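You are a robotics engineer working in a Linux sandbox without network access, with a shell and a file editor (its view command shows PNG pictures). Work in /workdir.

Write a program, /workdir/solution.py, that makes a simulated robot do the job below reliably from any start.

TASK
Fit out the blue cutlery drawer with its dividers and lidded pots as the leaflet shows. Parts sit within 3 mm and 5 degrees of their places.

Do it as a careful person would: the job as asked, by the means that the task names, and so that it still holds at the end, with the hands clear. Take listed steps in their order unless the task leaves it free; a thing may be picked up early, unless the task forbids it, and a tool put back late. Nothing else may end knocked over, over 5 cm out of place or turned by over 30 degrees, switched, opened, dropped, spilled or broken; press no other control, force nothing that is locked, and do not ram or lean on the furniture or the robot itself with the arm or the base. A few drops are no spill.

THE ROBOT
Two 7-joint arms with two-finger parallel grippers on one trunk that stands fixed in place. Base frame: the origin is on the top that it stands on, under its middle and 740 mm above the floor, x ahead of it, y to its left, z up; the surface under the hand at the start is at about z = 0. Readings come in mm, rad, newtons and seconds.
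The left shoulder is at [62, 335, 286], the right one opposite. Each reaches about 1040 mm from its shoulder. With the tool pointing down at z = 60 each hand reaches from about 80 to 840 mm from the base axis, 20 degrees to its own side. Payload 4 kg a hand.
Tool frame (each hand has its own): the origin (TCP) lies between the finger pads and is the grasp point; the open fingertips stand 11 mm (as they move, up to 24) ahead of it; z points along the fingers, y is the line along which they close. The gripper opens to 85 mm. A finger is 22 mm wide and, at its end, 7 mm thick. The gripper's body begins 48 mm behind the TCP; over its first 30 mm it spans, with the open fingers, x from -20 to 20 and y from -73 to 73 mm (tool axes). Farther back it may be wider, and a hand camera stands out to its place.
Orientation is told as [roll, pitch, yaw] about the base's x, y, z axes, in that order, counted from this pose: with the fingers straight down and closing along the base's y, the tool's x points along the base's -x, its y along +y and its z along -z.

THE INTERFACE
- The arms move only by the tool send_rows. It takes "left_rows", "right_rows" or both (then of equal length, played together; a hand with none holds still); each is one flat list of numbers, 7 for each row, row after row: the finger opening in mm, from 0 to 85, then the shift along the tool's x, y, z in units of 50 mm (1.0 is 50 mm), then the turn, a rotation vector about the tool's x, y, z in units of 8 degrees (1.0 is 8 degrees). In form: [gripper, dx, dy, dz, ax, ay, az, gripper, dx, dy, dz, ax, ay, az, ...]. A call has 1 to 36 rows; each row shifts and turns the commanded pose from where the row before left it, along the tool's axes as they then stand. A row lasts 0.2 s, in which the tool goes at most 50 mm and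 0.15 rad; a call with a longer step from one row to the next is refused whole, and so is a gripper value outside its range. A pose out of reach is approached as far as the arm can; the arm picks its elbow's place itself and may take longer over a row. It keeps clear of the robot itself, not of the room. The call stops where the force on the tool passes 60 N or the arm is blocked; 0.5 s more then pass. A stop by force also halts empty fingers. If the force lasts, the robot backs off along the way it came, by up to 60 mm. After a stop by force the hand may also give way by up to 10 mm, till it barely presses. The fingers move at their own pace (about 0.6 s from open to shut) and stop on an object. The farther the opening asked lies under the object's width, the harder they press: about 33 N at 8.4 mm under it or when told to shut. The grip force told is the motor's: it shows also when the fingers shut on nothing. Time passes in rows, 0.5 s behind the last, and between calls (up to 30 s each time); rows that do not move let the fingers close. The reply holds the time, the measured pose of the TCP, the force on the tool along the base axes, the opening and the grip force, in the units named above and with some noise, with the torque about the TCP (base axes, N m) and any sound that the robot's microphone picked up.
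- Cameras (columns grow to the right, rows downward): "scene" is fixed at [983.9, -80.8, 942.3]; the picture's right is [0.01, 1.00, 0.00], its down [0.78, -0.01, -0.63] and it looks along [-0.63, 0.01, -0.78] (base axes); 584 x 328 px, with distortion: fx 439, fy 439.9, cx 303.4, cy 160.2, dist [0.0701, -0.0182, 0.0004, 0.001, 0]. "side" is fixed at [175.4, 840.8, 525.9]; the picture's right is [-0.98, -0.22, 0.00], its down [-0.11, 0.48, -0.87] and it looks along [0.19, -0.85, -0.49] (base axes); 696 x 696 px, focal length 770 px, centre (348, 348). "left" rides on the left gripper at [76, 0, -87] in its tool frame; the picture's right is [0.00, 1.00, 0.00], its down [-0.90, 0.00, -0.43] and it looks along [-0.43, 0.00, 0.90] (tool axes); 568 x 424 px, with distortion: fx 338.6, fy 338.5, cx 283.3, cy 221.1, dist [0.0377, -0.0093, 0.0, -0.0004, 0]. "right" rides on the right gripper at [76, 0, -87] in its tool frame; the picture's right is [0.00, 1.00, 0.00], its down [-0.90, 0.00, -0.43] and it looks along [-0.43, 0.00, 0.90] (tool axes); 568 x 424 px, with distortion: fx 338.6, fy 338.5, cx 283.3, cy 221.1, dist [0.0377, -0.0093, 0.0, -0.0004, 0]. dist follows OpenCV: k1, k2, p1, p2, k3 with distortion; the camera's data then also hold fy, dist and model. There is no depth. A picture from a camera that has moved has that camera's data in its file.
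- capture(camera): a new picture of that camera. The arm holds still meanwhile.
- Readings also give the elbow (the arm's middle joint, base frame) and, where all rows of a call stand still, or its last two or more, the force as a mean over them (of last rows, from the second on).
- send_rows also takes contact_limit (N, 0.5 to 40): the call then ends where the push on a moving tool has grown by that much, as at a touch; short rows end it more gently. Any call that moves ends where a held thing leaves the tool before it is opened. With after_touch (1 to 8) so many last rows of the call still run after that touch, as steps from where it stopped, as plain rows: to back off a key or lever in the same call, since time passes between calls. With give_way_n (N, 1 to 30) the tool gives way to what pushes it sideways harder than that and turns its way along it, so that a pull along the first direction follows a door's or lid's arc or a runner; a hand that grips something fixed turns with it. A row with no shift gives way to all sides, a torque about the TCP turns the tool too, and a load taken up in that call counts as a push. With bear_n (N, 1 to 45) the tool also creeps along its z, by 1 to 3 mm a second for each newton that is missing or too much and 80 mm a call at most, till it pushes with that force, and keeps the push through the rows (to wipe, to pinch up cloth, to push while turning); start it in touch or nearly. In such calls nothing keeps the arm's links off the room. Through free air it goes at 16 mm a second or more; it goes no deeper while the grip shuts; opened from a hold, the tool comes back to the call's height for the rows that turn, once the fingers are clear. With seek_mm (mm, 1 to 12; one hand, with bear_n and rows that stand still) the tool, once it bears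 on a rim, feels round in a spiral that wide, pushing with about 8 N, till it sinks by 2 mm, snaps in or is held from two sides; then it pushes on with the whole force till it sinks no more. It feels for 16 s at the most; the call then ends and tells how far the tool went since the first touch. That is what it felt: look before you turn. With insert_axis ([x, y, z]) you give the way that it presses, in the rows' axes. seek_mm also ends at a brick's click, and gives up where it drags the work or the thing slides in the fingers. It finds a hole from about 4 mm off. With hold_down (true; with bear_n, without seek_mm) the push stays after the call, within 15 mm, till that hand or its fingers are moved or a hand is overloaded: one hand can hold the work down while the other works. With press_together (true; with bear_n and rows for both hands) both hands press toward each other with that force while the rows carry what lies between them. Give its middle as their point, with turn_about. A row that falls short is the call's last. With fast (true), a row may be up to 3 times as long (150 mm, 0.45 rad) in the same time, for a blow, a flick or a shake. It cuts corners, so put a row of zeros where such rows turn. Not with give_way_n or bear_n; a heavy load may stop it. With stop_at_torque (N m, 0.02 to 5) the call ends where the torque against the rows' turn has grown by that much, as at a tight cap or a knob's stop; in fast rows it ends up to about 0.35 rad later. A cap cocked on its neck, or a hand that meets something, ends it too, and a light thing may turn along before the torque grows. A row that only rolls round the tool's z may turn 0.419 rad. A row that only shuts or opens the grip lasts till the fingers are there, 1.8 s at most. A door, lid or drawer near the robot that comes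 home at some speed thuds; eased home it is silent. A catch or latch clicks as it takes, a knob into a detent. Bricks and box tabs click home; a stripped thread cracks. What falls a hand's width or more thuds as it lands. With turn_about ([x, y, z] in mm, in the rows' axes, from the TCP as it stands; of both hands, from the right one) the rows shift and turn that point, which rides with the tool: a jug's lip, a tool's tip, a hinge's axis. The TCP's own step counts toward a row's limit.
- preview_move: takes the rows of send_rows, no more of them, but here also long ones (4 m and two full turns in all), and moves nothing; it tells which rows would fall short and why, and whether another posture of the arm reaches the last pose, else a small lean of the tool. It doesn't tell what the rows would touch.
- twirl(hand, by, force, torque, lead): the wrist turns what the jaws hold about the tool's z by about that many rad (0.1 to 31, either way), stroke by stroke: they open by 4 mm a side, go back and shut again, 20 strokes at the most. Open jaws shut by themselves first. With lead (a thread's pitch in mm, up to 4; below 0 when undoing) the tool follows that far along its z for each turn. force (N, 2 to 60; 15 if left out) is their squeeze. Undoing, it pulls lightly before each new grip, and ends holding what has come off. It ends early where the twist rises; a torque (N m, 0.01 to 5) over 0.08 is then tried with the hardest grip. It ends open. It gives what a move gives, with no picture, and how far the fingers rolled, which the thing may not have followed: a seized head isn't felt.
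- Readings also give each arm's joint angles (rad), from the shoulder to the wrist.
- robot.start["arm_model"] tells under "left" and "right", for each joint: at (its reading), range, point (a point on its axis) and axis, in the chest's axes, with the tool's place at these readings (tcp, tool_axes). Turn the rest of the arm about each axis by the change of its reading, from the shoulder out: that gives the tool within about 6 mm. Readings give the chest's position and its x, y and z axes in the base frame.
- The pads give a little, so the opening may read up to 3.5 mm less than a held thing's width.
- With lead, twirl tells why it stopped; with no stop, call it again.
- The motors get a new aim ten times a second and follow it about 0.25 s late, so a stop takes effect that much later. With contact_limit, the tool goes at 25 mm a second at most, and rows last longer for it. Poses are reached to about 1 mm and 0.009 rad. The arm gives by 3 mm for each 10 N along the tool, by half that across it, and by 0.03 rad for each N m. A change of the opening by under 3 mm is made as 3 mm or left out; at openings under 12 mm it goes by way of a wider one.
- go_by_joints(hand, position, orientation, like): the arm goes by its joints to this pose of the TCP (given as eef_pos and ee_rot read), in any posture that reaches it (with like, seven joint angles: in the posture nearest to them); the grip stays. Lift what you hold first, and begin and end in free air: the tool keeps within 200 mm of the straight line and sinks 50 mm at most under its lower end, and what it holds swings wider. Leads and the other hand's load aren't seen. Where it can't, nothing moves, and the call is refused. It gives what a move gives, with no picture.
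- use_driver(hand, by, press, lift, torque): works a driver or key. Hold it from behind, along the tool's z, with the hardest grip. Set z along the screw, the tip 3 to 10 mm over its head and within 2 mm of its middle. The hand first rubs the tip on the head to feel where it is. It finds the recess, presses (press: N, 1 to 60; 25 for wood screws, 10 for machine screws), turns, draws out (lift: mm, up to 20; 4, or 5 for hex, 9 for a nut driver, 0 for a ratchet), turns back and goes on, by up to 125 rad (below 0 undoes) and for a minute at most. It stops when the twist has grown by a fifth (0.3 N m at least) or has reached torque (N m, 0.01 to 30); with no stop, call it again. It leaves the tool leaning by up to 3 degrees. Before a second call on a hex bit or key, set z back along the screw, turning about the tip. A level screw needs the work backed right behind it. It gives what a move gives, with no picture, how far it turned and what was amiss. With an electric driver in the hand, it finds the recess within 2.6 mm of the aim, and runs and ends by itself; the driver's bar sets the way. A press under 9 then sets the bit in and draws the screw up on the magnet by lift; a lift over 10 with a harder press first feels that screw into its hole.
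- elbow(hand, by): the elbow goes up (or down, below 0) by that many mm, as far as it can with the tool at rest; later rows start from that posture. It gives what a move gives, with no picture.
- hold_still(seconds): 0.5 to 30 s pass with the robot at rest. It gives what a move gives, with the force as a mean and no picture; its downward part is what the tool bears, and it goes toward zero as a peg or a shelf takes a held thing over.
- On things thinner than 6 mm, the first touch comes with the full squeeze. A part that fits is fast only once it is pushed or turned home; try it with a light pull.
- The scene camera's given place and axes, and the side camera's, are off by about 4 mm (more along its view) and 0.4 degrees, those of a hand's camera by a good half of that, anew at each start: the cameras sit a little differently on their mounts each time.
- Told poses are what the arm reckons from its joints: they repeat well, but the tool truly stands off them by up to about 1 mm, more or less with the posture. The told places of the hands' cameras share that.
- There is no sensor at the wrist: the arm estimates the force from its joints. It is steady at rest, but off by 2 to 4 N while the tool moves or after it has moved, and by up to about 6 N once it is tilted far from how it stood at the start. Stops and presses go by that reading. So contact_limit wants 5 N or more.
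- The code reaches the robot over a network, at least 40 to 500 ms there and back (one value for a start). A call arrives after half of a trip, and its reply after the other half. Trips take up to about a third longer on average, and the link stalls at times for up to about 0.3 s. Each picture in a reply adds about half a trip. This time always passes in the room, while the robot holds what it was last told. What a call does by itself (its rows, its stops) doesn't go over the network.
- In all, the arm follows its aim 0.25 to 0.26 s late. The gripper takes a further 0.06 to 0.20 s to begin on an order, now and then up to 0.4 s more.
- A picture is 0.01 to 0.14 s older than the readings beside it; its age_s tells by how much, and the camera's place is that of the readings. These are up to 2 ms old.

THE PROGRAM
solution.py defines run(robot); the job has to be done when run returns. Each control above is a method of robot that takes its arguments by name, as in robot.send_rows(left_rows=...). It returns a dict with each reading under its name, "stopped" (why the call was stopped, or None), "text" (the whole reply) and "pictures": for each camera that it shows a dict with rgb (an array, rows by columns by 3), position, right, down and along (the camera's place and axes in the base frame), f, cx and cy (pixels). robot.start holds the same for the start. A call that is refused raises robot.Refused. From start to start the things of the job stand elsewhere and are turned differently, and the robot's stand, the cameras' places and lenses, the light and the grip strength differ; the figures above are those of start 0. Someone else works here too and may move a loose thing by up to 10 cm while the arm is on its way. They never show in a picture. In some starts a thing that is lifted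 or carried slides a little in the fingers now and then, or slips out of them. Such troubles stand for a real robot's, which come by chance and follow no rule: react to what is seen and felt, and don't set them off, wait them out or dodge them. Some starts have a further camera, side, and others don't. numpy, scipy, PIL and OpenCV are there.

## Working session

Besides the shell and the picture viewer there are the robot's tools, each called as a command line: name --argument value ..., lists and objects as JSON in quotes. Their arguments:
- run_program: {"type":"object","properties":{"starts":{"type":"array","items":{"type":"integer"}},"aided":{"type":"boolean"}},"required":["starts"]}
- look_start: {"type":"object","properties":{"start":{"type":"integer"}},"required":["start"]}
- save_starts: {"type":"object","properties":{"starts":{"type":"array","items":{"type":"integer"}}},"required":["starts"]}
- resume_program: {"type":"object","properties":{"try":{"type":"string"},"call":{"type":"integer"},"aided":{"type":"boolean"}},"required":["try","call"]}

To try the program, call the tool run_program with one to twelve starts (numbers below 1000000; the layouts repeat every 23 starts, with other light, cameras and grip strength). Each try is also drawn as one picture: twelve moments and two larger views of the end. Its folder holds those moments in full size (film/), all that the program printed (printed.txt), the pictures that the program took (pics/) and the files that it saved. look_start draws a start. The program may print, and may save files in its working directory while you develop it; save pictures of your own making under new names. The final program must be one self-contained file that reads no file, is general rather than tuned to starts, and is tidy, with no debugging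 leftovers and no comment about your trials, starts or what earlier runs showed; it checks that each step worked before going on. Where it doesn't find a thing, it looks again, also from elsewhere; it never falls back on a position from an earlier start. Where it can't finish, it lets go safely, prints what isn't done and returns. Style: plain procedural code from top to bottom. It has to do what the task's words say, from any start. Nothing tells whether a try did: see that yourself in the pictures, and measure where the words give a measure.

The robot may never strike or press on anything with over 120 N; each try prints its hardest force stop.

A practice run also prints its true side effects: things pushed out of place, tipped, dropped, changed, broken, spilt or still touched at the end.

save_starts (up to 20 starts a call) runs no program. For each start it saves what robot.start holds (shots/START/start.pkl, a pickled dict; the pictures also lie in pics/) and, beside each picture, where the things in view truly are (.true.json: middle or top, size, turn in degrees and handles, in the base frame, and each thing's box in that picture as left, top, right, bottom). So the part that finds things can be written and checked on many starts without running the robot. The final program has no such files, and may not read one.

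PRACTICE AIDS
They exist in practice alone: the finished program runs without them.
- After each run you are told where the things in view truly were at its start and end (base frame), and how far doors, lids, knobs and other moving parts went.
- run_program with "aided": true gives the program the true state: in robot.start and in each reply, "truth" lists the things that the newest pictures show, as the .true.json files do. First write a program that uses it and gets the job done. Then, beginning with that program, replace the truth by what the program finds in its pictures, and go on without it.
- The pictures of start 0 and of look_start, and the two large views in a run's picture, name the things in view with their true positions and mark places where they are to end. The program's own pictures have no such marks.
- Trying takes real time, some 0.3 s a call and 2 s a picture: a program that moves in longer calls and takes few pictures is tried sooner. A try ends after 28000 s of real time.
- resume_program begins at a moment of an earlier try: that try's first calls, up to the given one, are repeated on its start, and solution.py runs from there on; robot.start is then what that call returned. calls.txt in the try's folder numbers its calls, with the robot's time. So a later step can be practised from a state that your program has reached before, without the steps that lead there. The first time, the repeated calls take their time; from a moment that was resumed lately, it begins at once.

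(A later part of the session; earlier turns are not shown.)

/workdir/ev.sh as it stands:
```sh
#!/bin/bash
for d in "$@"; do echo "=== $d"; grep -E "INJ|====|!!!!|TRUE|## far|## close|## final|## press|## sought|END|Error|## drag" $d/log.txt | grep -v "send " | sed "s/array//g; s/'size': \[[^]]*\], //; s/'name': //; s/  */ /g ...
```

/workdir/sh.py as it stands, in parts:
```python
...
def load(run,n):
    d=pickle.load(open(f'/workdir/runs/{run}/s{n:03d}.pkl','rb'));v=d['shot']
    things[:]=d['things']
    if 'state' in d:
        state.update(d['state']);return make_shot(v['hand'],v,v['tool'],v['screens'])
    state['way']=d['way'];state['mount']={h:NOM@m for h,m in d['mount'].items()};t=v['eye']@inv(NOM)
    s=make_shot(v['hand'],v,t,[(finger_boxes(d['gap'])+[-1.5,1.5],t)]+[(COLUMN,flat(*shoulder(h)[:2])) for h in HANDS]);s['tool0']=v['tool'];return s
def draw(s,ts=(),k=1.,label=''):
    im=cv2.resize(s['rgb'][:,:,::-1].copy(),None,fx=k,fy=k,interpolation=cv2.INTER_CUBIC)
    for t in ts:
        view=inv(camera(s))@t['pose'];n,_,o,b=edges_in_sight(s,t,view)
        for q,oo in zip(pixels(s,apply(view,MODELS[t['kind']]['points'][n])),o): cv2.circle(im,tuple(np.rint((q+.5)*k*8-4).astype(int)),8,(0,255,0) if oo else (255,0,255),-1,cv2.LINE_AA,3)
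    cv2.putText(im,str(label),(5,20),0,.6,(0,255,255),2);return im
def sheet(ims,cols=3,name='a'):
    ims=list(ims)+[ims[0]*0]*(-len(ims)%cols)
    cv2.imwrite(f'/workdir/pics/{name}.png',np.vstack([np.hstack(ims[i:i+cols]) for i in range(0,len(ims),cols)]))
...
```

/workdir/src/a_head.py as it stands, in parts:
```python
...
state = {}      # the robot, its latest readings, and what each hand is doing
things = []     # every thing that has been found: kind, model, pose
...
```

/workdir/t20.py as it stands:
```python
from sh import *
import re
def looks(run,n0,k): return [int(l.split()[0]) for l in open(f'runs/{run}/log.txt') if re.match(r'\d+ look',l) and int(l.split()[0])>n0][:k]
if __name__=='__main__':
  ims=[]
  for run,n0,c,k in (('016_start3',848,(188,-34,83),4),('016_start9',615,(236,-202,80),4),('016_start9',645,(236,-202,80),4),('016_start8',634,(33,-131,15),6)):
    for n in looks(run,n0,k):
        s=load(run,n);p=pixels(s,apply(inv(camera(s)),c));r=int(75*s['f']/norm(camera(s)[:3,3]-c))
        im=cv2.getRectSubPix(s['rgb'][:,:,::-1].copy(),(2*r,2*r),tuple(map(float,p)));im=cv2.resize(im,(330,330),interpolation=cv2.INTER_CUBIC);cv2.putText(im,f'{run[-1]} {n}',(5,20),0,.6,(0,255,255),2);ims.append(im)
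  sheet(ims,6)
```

```bash
cd /workdir; for s in 100 101 102 103 104 105 106 107 108 109 110 111; do echo -n "$s "; awk '/==== take/{k=$3} /## final/{if(k=="pot"||k=="lid") printf "%s %s %s  ", k,$3,$4}' runs/022_start$s/log.txt; echo; done; W=200 ./ev.sh runs/022_start101 runs/022_start105 | grep -v "## final"
```

```text
100 pot [1.18 0.28  pot [-0.23 -0.84  lid [-0.24 -1.29  lid [1.39 1.62  
101 pot [1.33 -0.23  pot [-0.17 -0.51  lid [0.23 0.89  lid [0.86 -1.49  
102 pot [-0.54 -1.60  pot [0.24 -0.03  lid [0.12 -1.17  lid [0.25 0.45  
103 pot [-0.34 -0.11  pot [0.03 -1.24  lid [0.09 -1.33  lid [1.31 -1.15  
104 pot [1.37 0.01  pot [0.26 -1.16  lid [-0.48 -1.91  lid [-0.67 -0.55  
105 pot [1.28 -0.36  pot [-0.26 -0.85  lid [-0.87 -1.46  lid [1.12 0.58  
106 pot [1.30 0.09  pot [-1.03 -0.30  lid [0.85 1.20  lid [0.99 -0.93  
107 pot [-0.98 0.46  pot [-0.39 0.46  lid [-0.04 -0.97  lid [0.53 -1.26  
108 pot [0.19 -0.80  pot [-0.78 -0.53  lid [1.13 -0.85  lid [-0.62 -1.63  
109 pot [-0.36 -0.75  pot [-0.16 -0.35  lid [0.95 -1.10  lid [1.37 -0.75  
110 pot [0.07 -0.05  pot [0.66 -0.09  lid [0.50 0.15  lid [0.80 -1.21  
111 pot [-1.25 -0.13  pot [0.00 0.22  lid [0.66 -1.87  lid [-0.25 -0.85  
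=== runs/022_start101
==== take cross divider [358.90 345.61 -0.53 | -0.2 0.1 -2.4] left tool [358.9 345.62 38.75] z [-0. -0. -1.] width 9 call 78
 ## press [0.16 -0.41 -1.11 | 0.0 1.0 0.0]
==== take long divider [358.72 210.66 -0.21 | -2.1 -0.8 -2.2] left tool [358.69 210.74 39.07] z [ 0. -0. -1.] width 9 call 118
==== take long divider [358.74 255.71 -0.25 | -3.2 1.0 -2.0] left tool [358.78 255.83 39.03] z [-0. -0. -1.] width 9 call 156
!!!! TROUBLE the long divider could not be lifted call 172
==== locate long divider [358.6 253.8 25. ] call 174
 ## far 0.83 [355.98 250.22 17.55 | -1590.2 -3.1 -13.9]
 ## close 0.81 room 0.8 [356.62 249.62 19.03 | -1592.3 -0.5 -6.1]
==== plan 4.0s long divider call 208 None None None
==== plan 0.9s long divider call 208 [('left', ([ 0. , 0. , 55.28]), ([-0., -0., -1.]), ([-0., -1., -0.]), 'w 9 o 29 c 6.5'), None] False [399.66 126.13 0.00 | 0.0 0.0 -1.0]
==== take long divider [358.96 300.75 -0.26 | 2.0 0.6 -2.2] left tool [359. 300.64 55.02] z [-0. 0. -1.] width 9 call 208
==== plan 0.9s long divider call 231 [('left', ([ 0. , -16.36, 22.5 ]), ([0., 1., 0.]), ([-0., -0., -1.]), 'w 45 o 65 c 6.3'), ('right', ([60. , 0. , 55.28]), ([-0., -0., -1.]), ([-0., -1., -0.]), 'w 
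==== take long divider [356.62 249.62 19.03 | -1592.3 -0.5 -6.1] left tool [356.63 272.47 34.9 ] z [ 0. -0.02 -1. ] width 45 call 231
==== take long divider [401.63 126.88 -0.02 | -0.0 -1.1 -2.7] left tool [401.59 126.88 39.26] z [ 0. -0. -1.] width 9 call 279
==== take long divider [310.90 -323.67 0.07 | 0.1 -0.2 0.7] right tool [ 310.89 -323.68 39.35] z [ 0. 0. -1.] width 9 call 316
 ## sought [-4.15 -6.76 26.00 | -0.4 -11.2 -65.8]
 ## press [0.06 -0.34 -27.62 | -0.0 0.0 -0.0]
 ## press [-0.14 -0.43 -27.52 | 2.0 5.0 0.0]
!!!! TROUBLE the long divider is not down in its place call 350
==== locate long divider [339.1 -28.8 25. ] call 350
 ## far 0.92 [344.61 -38.26 42.57 | 6.8 -127.0 -88.4]
 ## close 0.90 room -1.9 [344.41 -38.30 42.74 | 5.8 -127.1 -88.6]
==== plan 0.9s long divider call 381 [('left', ([ 0. , 0. , 41.28]), ([-0., -0., -1.]), ([-0., -1., -0.]), 'w 9 o 29 c 6.6'), None] False [367.74 127.46 0.00 | 0.0 0.0 8.7]
==== take long divider [344.41 -38.30 42.74 | 5.8 -127.1 -88.6] left tool [339.18 -38.31 83.69] z [ 0.13 0. -0.99] width 9 call 381
==== take long divider [369.80 127.38 -0.02 | 0.0 -0.8 1.8] left tool [369.76 127.38 39.26] z [ 0. 0. -1.] width 9 call 409
 ## sought [5.67 -0.12 32.75 | 5.1 -73.1 -3.4]
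!!!! TROUBLE the long divider does not go in call 434
==== locate long divider [370.2 126.5 25. ] call 440
 ## far 0.81 [371.27 126.59 4.59 | -3.2 3.1 -1.0]
 ## close 0.83 room 3.1 [371.40 126.50 3.36 | -5.9 -1.6 -0.7]
==== take long divider [371.17 126.57 1.36 | -3.4 -1.6 -0.1] left tool [371.11 126.71 40.64] z [ 0. -0. -1.] width 9 call 477
 ## press [0.18 0.65 -0.92 | 2.0 -1.0 0.0]
==== take short divider [320.65 -400.40 -0.07 | -0.2 0.8 1567.7] right tool [ 320.67 -400.38 43.21] z [-0. -0. -1.] width 9 call 518
==== take short divider [270.31 -400.35 -0.19 | 2.0 1.9 1567.2] right tool [ 270.41 -403.36 44.63] z [-0. 0.17 -0.98] width 9 call 557
 ## press [-1.40 0.65 -0.54 | 0.0 0.0 0.0]
==== take pot [467.09 -380.30 -0.41 | -2.4 1.8 129.9] right tool [ 467.21 -380.12 71.26] z [-0. -0. -1.] width 57 call 597
==== take pot [189.41 -468.88 -0.00 | -2.1 2.2 1405.6] right tool [ 192.03 -469.11 73.53] z [-0.21 0.03 -0.98] width 57 call 633
 ## press [0.13 0.66 -0.83 | 0.0 2.0 0.0]
==== take lid [227.20 -577.49 -0.09 | 0.2 -0.6 340.1] right tool [ 227.18 -577.5 36.68] z [ 0. 0. -1.] width 16 call 672
!!!! TROUBLE the lid could not be lifted call 687
==== locate lid [ 226.8 -576. 25. ] call 689
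 ## far 0.94 [224.65 -577.51 0.02 | -35.9 -26.3 331.2]
 ## close 0.88 room -1.5 [224.53 -576.95 -0.76 | -14.5 -15.6 336.2]
==== take lid [224.35 -576.27 0.17 | -1.0 -1.2 331.8] right tool [ 224.31 -576.24 36.93] z [ 0. -0. -1.] width 16 call 727
 ## press [0.72 -0.17 -4.02 | 6.0 5.0 -2.0]
 ## press [1.17 -0.20 -3.92 | 6.0 15.0 2.1]
!!!! TROUBLE the lid is not down in its place call 764
==== locate lid [ 235.4 -134.65 25. ] call 764
 ## far 0.80 [239.73 -133.97 70.97 | 148.2 -63.1 -1570.5]
 ## close 0.82 room 0.1 [238.85 -133.52 71.01 | 93.0 -107.9 -1565.6]
==== plan 2.0s lid call 798 [('left', ([ 0. , 0. , 36.26]), ([-0., -0., -1.]), ([-0., -1., -0.]), 'w 16 o 36 c 7.4'), None] False [339.63 124.25 0.00 | 0.0 0.0 0.6]
==== take lid [238.85 -133.52 71.01 | 93.0 -107.9 -1565.6] left tool [ 234.22 -133.19 106.98] z [ 0.13 -0.01 -0.99] width 16 call 798
==== take lid [339.30 123.99 -0.13 | -0.5 0.2 3.6] right tool [339.3 124.01 36.63] z [-0. -0. -1.] width 16 call 826
 ## press [0.66 0.22 0.09 | -0.0 1.0 0.0]
==== take lid [460.16 -617.30 0.03 | -0.0 -0.0 549.2] right tool [ 461.13 -618. 37.5 ] z [-0.06 0.04 -1. ] width 16 call 864
END 0 undone
=== runs/022_start105
==== take cross divider [308.63 444.98 -0.59 | 4.4 0.9 -1.4] left tool [308.67 444.81 38.69] z [-0. 0. -1.] width 9 call 78
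==== take long divider [308.48 399.96 -0.57 | 1.9 0.3 -1.6] left tool [308.5 399.88 38.71] z [-0. 0. -1.] width 9 call 117
!!!! TROUBLE the hand was stopped on its way call 134
==== locate long divider [304.8 321. 25. ] call 136
 ## far 0.85 [305.74 325.01 14.88 | -5.8 1.6 10.3]
 ## close 0.81 room 3.0 [305.85 323.99 15.71 | -24.3 -2.1 9.0]
==== plan 4.4s long divider call 163 [('left', ([ 0. , 0. , 59.28]), ([-0., -0., -1.]), ([-0., -1., -0.]), 'w 9 o 29 c 8.0'), None] False [319.07 226.31 0.00 | 0.0 0.0 -0.7]
==== take long divider [305.85 323.99 15.71 | -24.3 -2.1 9.0] left tool [305.72 325.43 74.97] z [ 0. -0.02 -1. ] width 9 call 163
==== take long divider [319.21 227.12 -0.01 | 0.0 -1.2 -0.4] left tool [319.16 227.12 39.27] z [ 0. 0. -1.] width 9 call 191
==== take long divider [308.31 309.87 -0.15 | -0.4 0.6 -2.1] left tool [308.33 309.88 39.13] z [-0. -0. -1.] width 9 call 228
==== take long divider [308.36 354.91 -0.51 | -0.0 -0.4 -2.0] left tool [308.34 354.91 38.77] z [ 0. -0. -1.] width 9 call 262
 ## press [-0.32 0.17 -0.62 | 2.0 -0.0 0.0]
==== take short divider [270.89 -300.45 -0.10 | -0.8 0.1 1575.5] left tool [ 270.87 -300.42 43.19] z [ 0. -0. -1.] width 9 call 303
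==== take short divider [220.10 -300.66 -0.16 | -0.4 1.7 1548.6] left tool [ 220.24 -296.12 45.13] z [-0.01 -0.26 -0.97] width 9 call 342
 ## press [0.46 -0.90 -0.47 | -0.0 0.0 0.0]
==== take pot [401.08 -400.66 -0.38 | -1.7 -0.0 517.5] right tool [ 401.04 -400.54 71.29] z [ 0. -0. -1.] width 57 call 381
==== take pot [54.06 -230.12 -0.15 | 0.2 1.8 1441.0] right tool [ 54.94 -224.15 74.38] z [-0.06 -0.47 -0.88] width 57 call 418
 ## press [-0.79 0.03 -0.57 | -0.5 -0.0 -0.9]
==== take lid [417.07 -531.53 0.07 | -0.8 -0.1 667.2] right tool [ 417.06 -531.5 36.83] z [ 0. -0. -1.] width 16 call 456
!!!! TROUBLE the lid is not where it was call 467
==== locate lid [ 415.72 -531.35 25. ] call 467
 ## far 0.96 [375.76 -446.24 -1.17 | 12.7 -8.2 708.9]
 ## close 0.81 room -1.4 [375.88 -446.01 -0.74 | -23.0 -5.1 2278.1]
==== take lid [375.30 -445.33 -0.40 | -2.0 -0.9 2277.1] right tool [ 375.24 -445.33 36.36] z [ 0. 0. -1.] width 16 call 505
==== take lid [123.72 -418.08 -0.21 | 0.5 0.8 90.4] right tool [ 127.52 -425.27 38.87] z [-0.22 0.42 -0.88] width 16 call 542
!!!! TROUBLE the arm found no way call 559
==== locate lid [ 124.9 -419.8 25. ] call 564
 ## far 0.96 [122.78 -415.27 -1.07 | -16.1 -34.9 -3072.1]
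 ## close 0.34 room -2.2 [122.75 -415.24 -1.05 | -36.3 -15.0 -1501.5]
 ## far 0.97 [123.57 -414.77 -0.07 | -30.2 -7.2 -1498.8]
 ## close 0.46 room -0.6 [123.59 -414.56 0.10 | -11.6 -31.9 -3072.3]
==== take lid [121.57 -413.67 -0.04 | -1.0 -0.3 -3072.6] right tool [ 127.71 -418.98 39.04] z [-0.35 0.31 -0.88] width 16 call 610
 ## press [-1.56 0.11 -3.89 | -0.9 1.0 -1.8]
 ## press [-1.27 -0.11 -4.04 | -0.9 1.0 -1.8]
!!!! TROUBLE the lid is not down in its place call 642
==== locate lid [ 184.68 -104.17 25. ] call 642
 ## far 0.89 [187.87 -97.82 71.54 | 153.4 47.4 -1669.0]
 ## close 0.63 room 0.1 [187.40 -98.00 72.20 | 80.0 -63.5 -106.3]
==== plan 2.1s lid call 676 [('left', ([ 0. , -0. , 36.26]), ([ 0., 0., -1.]), ([-1., -0., -0.]), 'w 16 o 36 c 7.4'), None] False [349.23 -224.89 0.00 | 0.0 0.0 3.9]
==== take lid [187.40 -98.00 72.20 | 80.0 -63.5 -106.3] left tool [ 184.95 -100.77 108.28] z [ 0.07 0.08 -0.99] width 16 call 676
==== take lid [349.73 -225.38 -0.03 | 0.6 0.0 10.2] right tool [ 349.73 -225.4 36.74] z [-0. 0. -1.] width 16 call 702
END 0 undone
```

```bash
cd /workdir; W=170 ./ev.sh runs/022_start109 | grep -v "## final"; python - <<'E'
exec(open('/workdir/sh.py').read().split("if __name__")[0])
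from t20 import looks
ims=[]
for st in (108,104,111):
    n=looks(f'022_start{st}',0,1000)[-1];ims.append(draw(load(f'022_start{st}',n),(),1,st))
sheet(ims,3)
E
```

```text
=== runs/022_start109
==== take cross divider [360.44 395.36 -0.59 | 0.1 0.6 -0.4] left tool [360.46 395.36 38.69] z [-0. 0. -1.] width 9 call 78
==== take long divider [360.25 260.25 -0.38 | -4.5 -1.3 0.4] left tool [360.2 260.43 38.9 ] z [ 0. -0. -1.] width 9 call 114
!!!! TROUBLE the hand was stopped on its way call 133
==== locate long divider [350. 64.6 25. ] call 135
 ## far 0.97 [344.42 120.10 3.59 | -1557.8 -27.8 25.1]
 ## close 0.95 room -3.1 [344.24 120.37 3.94 | -1574.3 -26.9 26.6]
==== plan 3.8s long divider call 168 None None None
 ## drag [-0.02 30. 0. ] [344.30 173.40 32.80 | 2719.6 1570.9 0.8]
==== locate long divider [343.45 172.86 3.85] call 177
 ## far 0.97 [347.24 148.63 3.29 | -1529.7 -133.7 141.4]
 ## close 0.94 room -1.5 [347.46 148.92 3.33 | -1542.4 -134.6 141.5]
==== plan 1.4s long divider call 211 [('left', ([ 20. , -19.36, 22.5 ]), ([0., 1., 0.]), ([-0., -0., -1.]), 'w 45 o 65 c 15.0'), ('right', ([-40. , 0. , 55.28]), ([-0., -
==== take long divider [347.46 148.92 3.33 | -1542.4 -134.6 141.5] left tool [363.33 174.12 23.18] z [-0.01 0.02 -1. ] width 45 call 211
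==== take long divider [360.43 305.19 -0.44 | -1.0 -0.5 -0.8] left tool [360.41 305.23 38.84] z [ 0. -0. -1.] width 9 call 255
==== take long divider [360.41 350.21 -0.48 | -1.7 0.3 -1.3] left tool [360.42 350.28 38.8 ] z [-0. -0. -1.] width 9 call 294
==== take long divider [371.09 -274.53 -0.01 | 0.2 0.0 -3141.2] right tool [ 371.09 -274.53 39.27] z [ 0. 0. -1.] width 9 call 334
 ## sought [1.40 -0.92 28.73 | 13.0 -1.7 -2.4]
 ## press [-0.10 1.33 -35.50 | 0.0 0.0 -0.0]
 ## press [-0.89 1.83 -34.89 | -3.0 1.0 -2.0]
!!!! TROUBLE the long divider is not down in its place call 373
==== locate long divider [339.81 21.35 25. ] call 373
 ## far 0.96 [338.78 20.12 41.66 | -5.7 122.3 -7.5]
 ## close 0.94 room -1.1 [338.54 20.27 41.52 | -5.3 122.2 -7.1]
==== plan 0.9s long divider call 401 [('left', ([ 0. , 0. , 41.28]), ([-0., -0., -1.]), ([-0., -1., -0.]), 'w 9 o 29 c 6.2'), None] False [370.36 177.24 0.00 | 0.0 0.0 -3
==== take long divider [338.54 20.27 41.52 | -5.3 122.2 -7.1] left tool [343.57 20.47 82.49] z [-0.12 -0. -0.99] width 9 call 401
==== take long divider [372.17 177.59 -0.01 | 0.0 -0.2 -6.5] left tool [372.16 177.59 39.27] z [ 0. 0. -1.] width 9 call 430
!!!! TROUBLE the long divider could not be lifted call 446
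==== locate long divider [371.8 177.9 25. ] call 448
 ## far 0.96 [372.29 176.90 0.65 | -9.8 0.7 -4.6]
 ## close 0.93 room 0.5 [372.52 177.29 0.55 | -1.0 -0.4 -4.6]
==== take long divider [372.59 177.42 0.37 | 1.3 -0.3 -4.5] left tool [372.58 177.37 39.65] z [ 0. 0. -1.] width 9 call 485
 ## sought [-4.62 0.01 30.75 | 11.0 55.4 -0.3]
!!!! TROUBLE the long divider does not go in call 513
==== locate long divider [372.6 177.1 25. ] call 519
 ## far 0.96 [373.11 177.87 0.01 | -5.1 0.1 -15.7]
 ## close 0.96 room -0.4 [373.33 177.73 -0.32 | -3.4 -0.5 -15.4]
==== take long divider [373.51 177.68 -0.19 | -1.2 -0.2 -15.3] left tool [373.5 177.73 39.09] z [ 0. -0. -1.] width 9 call 556
 ## sought [-0.05 -2.59 10.86 | 14.0 6.5 -0.6]
 ## press [-0.70 -0.13 -17.50 | -0.0 -1.0 0.0]
 ## press [-0.50 0.07 -17.40 | 0.0 -4.0 4.0]
!!!! TROUBLE the long divider is not down in its place call 591
==== locate long divider [339.13 21.17 25. ] call 591
 ## far 0.95 [337.98 18.62 24.77 | 6.5 80.6 2.1]
 ## close 0.95 room -1.4 [337.76 18.62 24.92 | 8.0 79.8 2.2]
==== plan 1.0s long divider call 620 [('left', ([ 0. , 0. , 41.28]), ([-0., -0., -1.]), ([-0., -1., -0.]), 'w 9 o 29 c 6.2'), None] False [369.58 177.08 0.00 | 0.0 0.0 -2
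==== take long divider [337.76 18.62 24.92 | 8.0 79.8 2.2] left tool [341.05 18.29 66.06] z [-0.08 0.01 -1. ] width 9 call 620
==== take long divider [371.63 177.20 -0.02 | -0.0 -0.5 -4.3] left tool [371.62 177.2 39.26] z [ 0. -0. -1.] width 9 call 649
!!!! TROUBLE the long divider could not be lifted call 665
==== locate long divider [370.5 177.3 25. ] call 667
 ## far 0.98 [371.31 177.10 -0.05 | -6.5 0.9 -11.0]
 ## close 0.96 room -0.2 [371.48 177.18 -0.14 | -3.8 -0.6 -10.5]
==== take long divider [371.57 177.23 -0.16 | -2.6 -1.0 -10.3] left tool [371.53 177.33 39.12] z [ 0. -0. -1.] width 9 call 704
 ## press [0.15 0.30 -0.91 | -0.0 -1.0 -0.0]
==== take short divider [319.89 -349.78 -0.34 | 1.8 1.0 1573.8] right tool [ 319.97 -349.8 42.94] z [-0. 0. -1.] width 9 call 742
==== take short divider [269.93 -349.92 -0.37 | 1.4 0.5 1576.6] left tool [ 269.96 -345.47 44.93] z [ 0. -0.26 -0.97] width 9 call 780
 ## press [0.00 -0.66 -0.90 | 0.0 -1.0 0.0]
==== take pot [472.50 -346.86 -0.26 | -1.3 0.3 16.5] right tool [ 472.52 -346.77 71.41] z [-0. -0. -1.] width 57 call 822
!!!! TROUBLE the pot could not be lifted call 837
==== locate pot [ 471. -346.4 25. ] call 839
 ## far 0.98 [469.47 -239.82 28.21 | 1221.4 -1198.2 1228.6]
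 ## close 0.94 room -1.1 [470.85 -303.37 28.10 | -1234.3 1202.4 1218.6]
==== plan 5.4s pot call 872 [('right', ([-20.17, 0. , 32. ]), ([1., 0., 0.]), ([-0., -1., -0.]), 'w 57 o 77 c 8.8'), ('left', ([ 0. , -0. , 55.67]), ([ 0., 0., -1.]), ([1
==== take pot [470.85 -303.37 28.10 | -1234.3 1202.4 1218.6] right tool [ 470.05 -271.19 47.97] z [ 0. -0.01 -1. ] width 57 call 872
==== take pot [309.31 174.77 -0.28 | -2.1 2.1 -1565.9] left tool [309.5 174.77 71.39] z [-0. -0. -1.] width 57 call 917
==== take pot [597.57 -372.47 -0.35 | -5.7 -0.1 1202.9] right tool [ 597.35 -372.16 71.32] z [ 0. -0. -1.] width 57 call 953
 ## press [-0.13 0.78 -0.97 | -0.0 -2.0 -0.0]
==== take lid [372.46 -557.22 -0.10 | -0.1 -0.2 754.4] right tool [ 372.45 -557.22 36.67] z [ 0. -0. -1.] width 16 call 992
==== take lid [168.20 -292.37 -0.31 | -0.4 -0.2 769.6] left tool [ 172.61 -290.61 38.55] z [-0.26 -0.1 -0.96] width 16 call 1028
END 0 undone
```

View /workdir/pics/a.png

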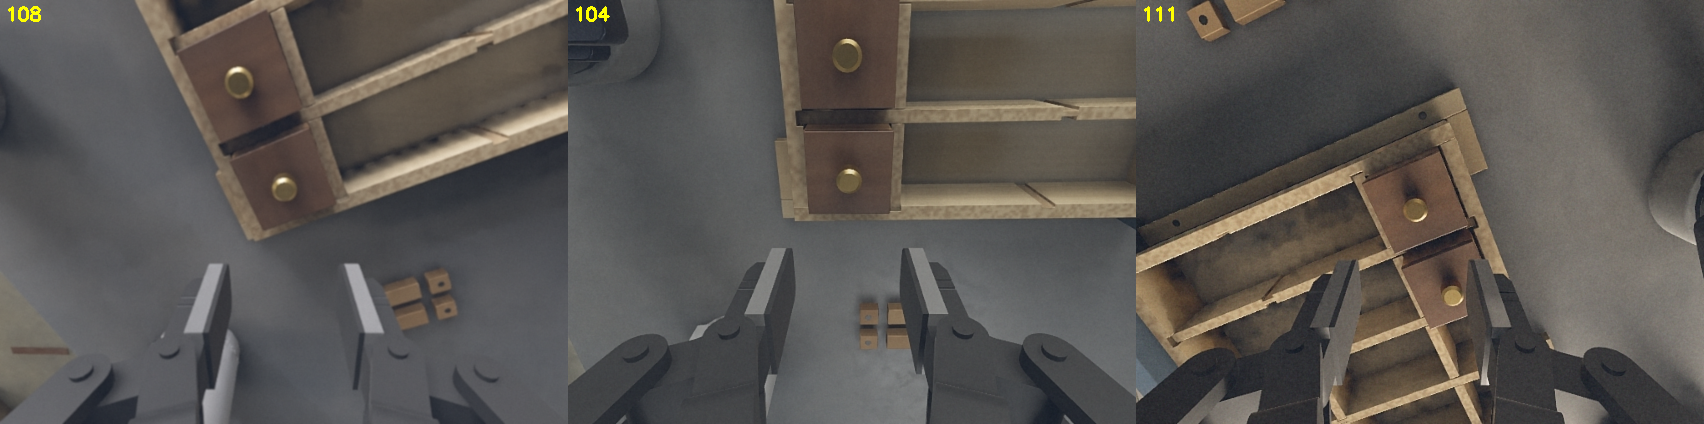

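```bash
cd /workdir; seg(){ awk -v a=$2 -v b=$3 '/^[0-9]+ /{n=$1} n>=a&&n<=b' runs/$1/log.txt | grep -vE " go_b |look" | sed 's/stopped in row/row/; s/the force on the tool changed by as much as was asked.*/limit/; s/  */ /g' | cut -c1-190; echo; }; seg 022_start101 322 346; seg 022_start101 415 434; seg 022_start109 340 368
```

```text
322 628.6 r send 4 [311.8, -323.9, 99.2] [0.0, -0.002, 3.138] F [0.7, 0.1, 0.8] 31.3 
324 633.9 r send 17 {'contact_limit': 10} [311.6, -323.8, 40.1] [0.0, 0.0, 3.138] F [-0.1, 0.0, 1.7] 31.3 
 ## confirm 0.65 [4.40 0.04 -0.20 | 0.6 0.8 -0.4]
326 635.4 r send 1 [316.4, -324.5, 39.5] [0.0, 0.0, 3.138] F [-1.4, 0.4, 0.2] 31.3 
327 636.8 r send 1 [316.3, -324.0, 39.4] [0.0, 0.0, 3.138] F [-1.6, 0.2, 0.8] 8.7 
 ## held 0.48 slid 0.0 [-0.07 0.74 -0.19 | 0.0 0.8 -1.7]
329 640.1 r send 10 [316.3, -324.3, 135.2] [0.0, 0.0, 3.138] F [-0.7, -0.4, -3.8] 8.7 
 ## held 0.60 slid 5.0 [-0.06 0.66 -5.14 | -0.0 0.8 0.2]
335 649.0 r send 4 {'contact_limit': 8} [339.6, -29.3, 116.5] [0.0, -0.002, -3.127] F [-1.2, 0.3, 0.5] 8.7 
 ## held 0.56 slid 4.8 [-0.06 0.63 -5.03 | -0.0 0.8 0.5]
 ## drawer 0.21 [-0.41 -0.53 0.00 | 0.0 0.0 -0.2]
 ## aim [0.03 -0.18 56.09 | 2.0 0.8 -2.6]
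341 657.0 r send 12 {'contact_limit': 5} [339.0, -29.1, 97.1] [-0.002, 0.0, -3.136] F [0.0, 0.4, 0.2] 8.7 
342 658.9 r send 27 {'contact_limit': 10} [338.5, -29.1, 93.9] [0.0, 0.005, -3.133] F [-0.5, -1.1, -1.6] 8.7 STOP row 6 (right hand): limit
 ## down [-0.44 0.33 41.59 | -0.0 -4.2 0.4]
343 670.5 r send 2 {'bear_n': 15, 'seek_mm': 3} [334.5, -36.2, 78.3] [0.0, 0.012, 3.084] F [0.3, 0.5, 8.2] 9.2 right joints allow a turn about the tool's z of: [3.316, -5.061] / the right to
 ## sought [-4.15 -6.76 26.00 | -0.4 -11.2 -65.8]
344 672.1 r send 1 [334.6, -36.2, 78.4] [0.0, 0.01, 3.086] F [-0.3, 0.3, -0.4] 29.9 
345 673.9 r send 5 [333.5, -36.9, 184.4] [0.003, 0.0, 3.086] F [0.8, -0.7, -1.2] 29.9 
346 675.1 r send 1 [333.6, -36.8, 184.1] [0.005, 0.0, 3.086] F [0.9, -0.7, -1.1] 0.0 

415 838.3 l send 4 [370.7, 127.5, 99.6] [0.002, 0.002, -3.137] F [0.8, 1.4, -0.4] 28.8 
420 846.7 l send 17 {'contact_limit': 10} [369.9, 127.4, 39.7] [-0.005, 0.005, 3.139] F [-0.1, 1.3, 0.2] 28.8 
 ## confirm 0.90 [0.30 -0.64 -0.12 | -0.4 -0.1 0.3]
422 848.1 l send 1 [369.9, 127.3, 39.0] [-0.005, 0.005, 3.139] F [1.1, 1.9, -0.5] 28.8 
423 849.5 l send 1 [369.9, 127.3, 39.0] [-0.005, 0.005, 3.139] F [1.3, 2.3, -0.4] 8.7 
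 ## held 0.88 slid 0.0 [-0.06 -0.22 0.12 | -0.0 3.9 -0.9]
425 852.8 l send 10 [369.6, 126.7, 135.6] [-0.005, 0.005, 3.139] F [-0.1, 0.3, 0.0] 8.7 
 ## held 0.82 slid 0.0 [-0.06 -0.23 0.12 | -0.0 3.9 -2.1]
429 858.3 l send 5 {'contact_limit': 8} [339.5, -28.1, 111.9] [-0.002, 0.005, -3.117] F [0.6, 0.0, 1.5] 8.7 
 ## held 0.77 slid 0.0 [-0.06 -0.21 0.12 | -0.0 3.9 -2.6]
 ## drawer 0.55 [-0.33 -1.78 0.00 | 0.0 0.0 -0.2]
 ## aim [-0.14 -0.07 56.34 | 2.0 -1.1 0.4]
433 864.0 l send 12 {'contact_limit': 5} [340.5, -30.5, 96.3] [-0.002, 0.012, -3.116] F [1.2, 1.8, 0.4] 8.7 STOP row 11 (left hand): limit
 ## down [1.43 -0.00 49.14 | 2.0 -8.1 1.4]
434 868.5 l send 2 {'bear_n': 15, 'seek_mm': 3} [342.2, -30.7, 79.8] [-0.005, 0.077, -3.121] F [0.3, 1.0, 3.1] 8.7 STOP row 2 (left hand): it sank and bears again, or is held from two sides;
 ## sought [5.67 -0.12 32.75 | 5.1 -73.1 -3.4]
!!!! TROUBLE the long divider does not go in call 434

340 626.9 r send 4 [371.0, -274.0, 99.7] [-0.002, -0.002, -3.142] F [0.4, 1.5, 0.4] 31.2 
345 634.4 r send 17 {'contact_limit': 10} [370.8, -274.5, 40.5] [0.003, 0.005, -3.142] F [0.1, -0.5, 1.9] 31.2 
 ## confirm 0.87 [0.57 0.14 -0.11 | -0.0 0.2 -1.3]
347 635.4 r send 1 [371.3, -274.7, 38.4] [0.003, 0.005, -3.142] F [0.3, -0.3, 1.7] 31.2 
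348 636.5 r send 1 [371.6, -274.5, 38.4] [-0.004, 0.0, 3.142] F [-1.8, -0.3, 0.5] 8.8 
 ## held 0.70 slid -0.0 [0.76 -0.47 0.70 | -0.0 1.3 1.0]
350 639.3 r send 10 [371.2, -274.3, 134.7] [-0.004, 0.0, 3.142] F [-0.7, -0.5, -3.1] 8.8 
 ## held 0.95 slid 9.9 [0.76 0.01 -9.23 | -0.0 1.3 1.1]
358 652.5 r send 3 {'contact_limit': 8} [338.8, 21.5, 120.5] [-0.005, 0.0, -0.005] F [-0.5, 0.7, 1.8] 8.8 
 ## held 0.93 slid 9.9 [0.76 0.00 -9.20 | -0.0 1.3 1.1]
 ## drawer 0.15 [0.15 0.05 0.00 | 0.0 0.0 0.1]
 ## aim [-0.25 -0.20 56.52 | -5.0 1.3 -2.4]
364 659.4 r send 12 {'contact_limit': 5} [339.1, 21.3, 100.9] [0.0, 0.004, -0.005] F [-0.5, 0.5, 0.4] 8.8 
365 660.8 r send 30 {'contact_limit': 10} [339.1, 20.8, 100.4] [0.0, -0.003, -0.007] F [0.5, 0.3, -0.2] 8.8 STOP row 4 (right hand): limit
 ## down [0.19 -0.55 43.92 | -0.0 -1.7 -2.4]
366 675.8 r send 2 {'bear_n': 15, 'seek_mm': 3} [340.3, 19.8, 85.2] [0.013, -0.003, -0.007] F [-0.3, 1.3, 2.1] 9.2 STOP row 2 (right hand): it sank and bears again, or is held from two sides
 ## sought [1.40 -0.92 28.73 | 13.0 -1.7 -2.4]
367 677.0 r send 1 [340.2, 19.7, 85.1] [0.013, -0.003, -0.009] F [-1.1, 1.2, 1.0] 29.9 
368 678.6 r send 5 [340.5, 19.8, 195.5] [0.013, -0.003, -0.009] F [-0.9, 1.5, -1.1] 29.9 
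```

```bash
cd /workdir; cat > t33.py <<'E'
from sh import *
from t20 import looks
ims=[]
for run,n0 in (('022_start101',317),('022_start101',410),('022_start109',335),('022_start109',486)):
    ns=looks(run,n0,6)
    for i in (0,1,4):
        s=load(run,ns[i+1] if 0 else ns[i]);d=pickle.load(open(f'runs/{run}/s{ns[i]:03d}.pkl','rb'))
        th=state['part']
        if state['ways']: th['pose']=s['tool']@state['ways'][0]['held']
        ims.append(draw(s,[th]+([things[0]] if i==4 else []),1,f'{run[-3:]} {ns[i]}'))
sheet(ims,3)
E
python t33.py; for s in 100 101 104 109; do grep "## drawer" runs/022_start$s/log.txt | awk '{printf "%s ", $3}'; echo; done
```

```text
0.79 0.89 0.86 0.86 0.73 0.82 0.87 0.59 0.81 0.87 0.90 0.85 0.86 0.79 0.87 0.85 -1.00 0.62 0.88 0.88 -1.00 0.88 0.87 0.84 0.87 0.88 0.82 0.83 0.91 0.90 0.88 
0.90 0.92 0.85 0.89 0.71 0.79 0.91 0.90 -1.00 0.85 0.56 0.21 0.59 0.55 0.92 0.86 0.77 0.86 0.60 0.68 0.84 -1.00 0.78 0.85 -1.00 0.84 0.81 0.84 0.87 0.87 0.86 0.84 0.75 0.81 0.78 0.89 0.76 0.87 
0.88 0.85 0.90 0.91 0.74 0.85 0.93 -1.00 0.87 0.89 0.87 0.89 0.91 0.84 0.92 0.89 -1.00 0.58 0.93 -1.00 0.90 0.90 0.81 0.88 0.93 0.91 0.94 0.90 0.86 0.92 
0.89 0.85 0.90 0.95 0.94 0.69 0.82 0.90 -1.00 0.86 0.61 0.15 0.57 0.57 0.23 0.62 0.23 0.57 0.61 0.22 0.51 0.89 0.83 0.75 0.77 0.83 0.64 0.92 0.90 0.90 0.91 0.86 0.84 0.88 0.86 0.84 0.91 0.89 0.89 0.95 
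```

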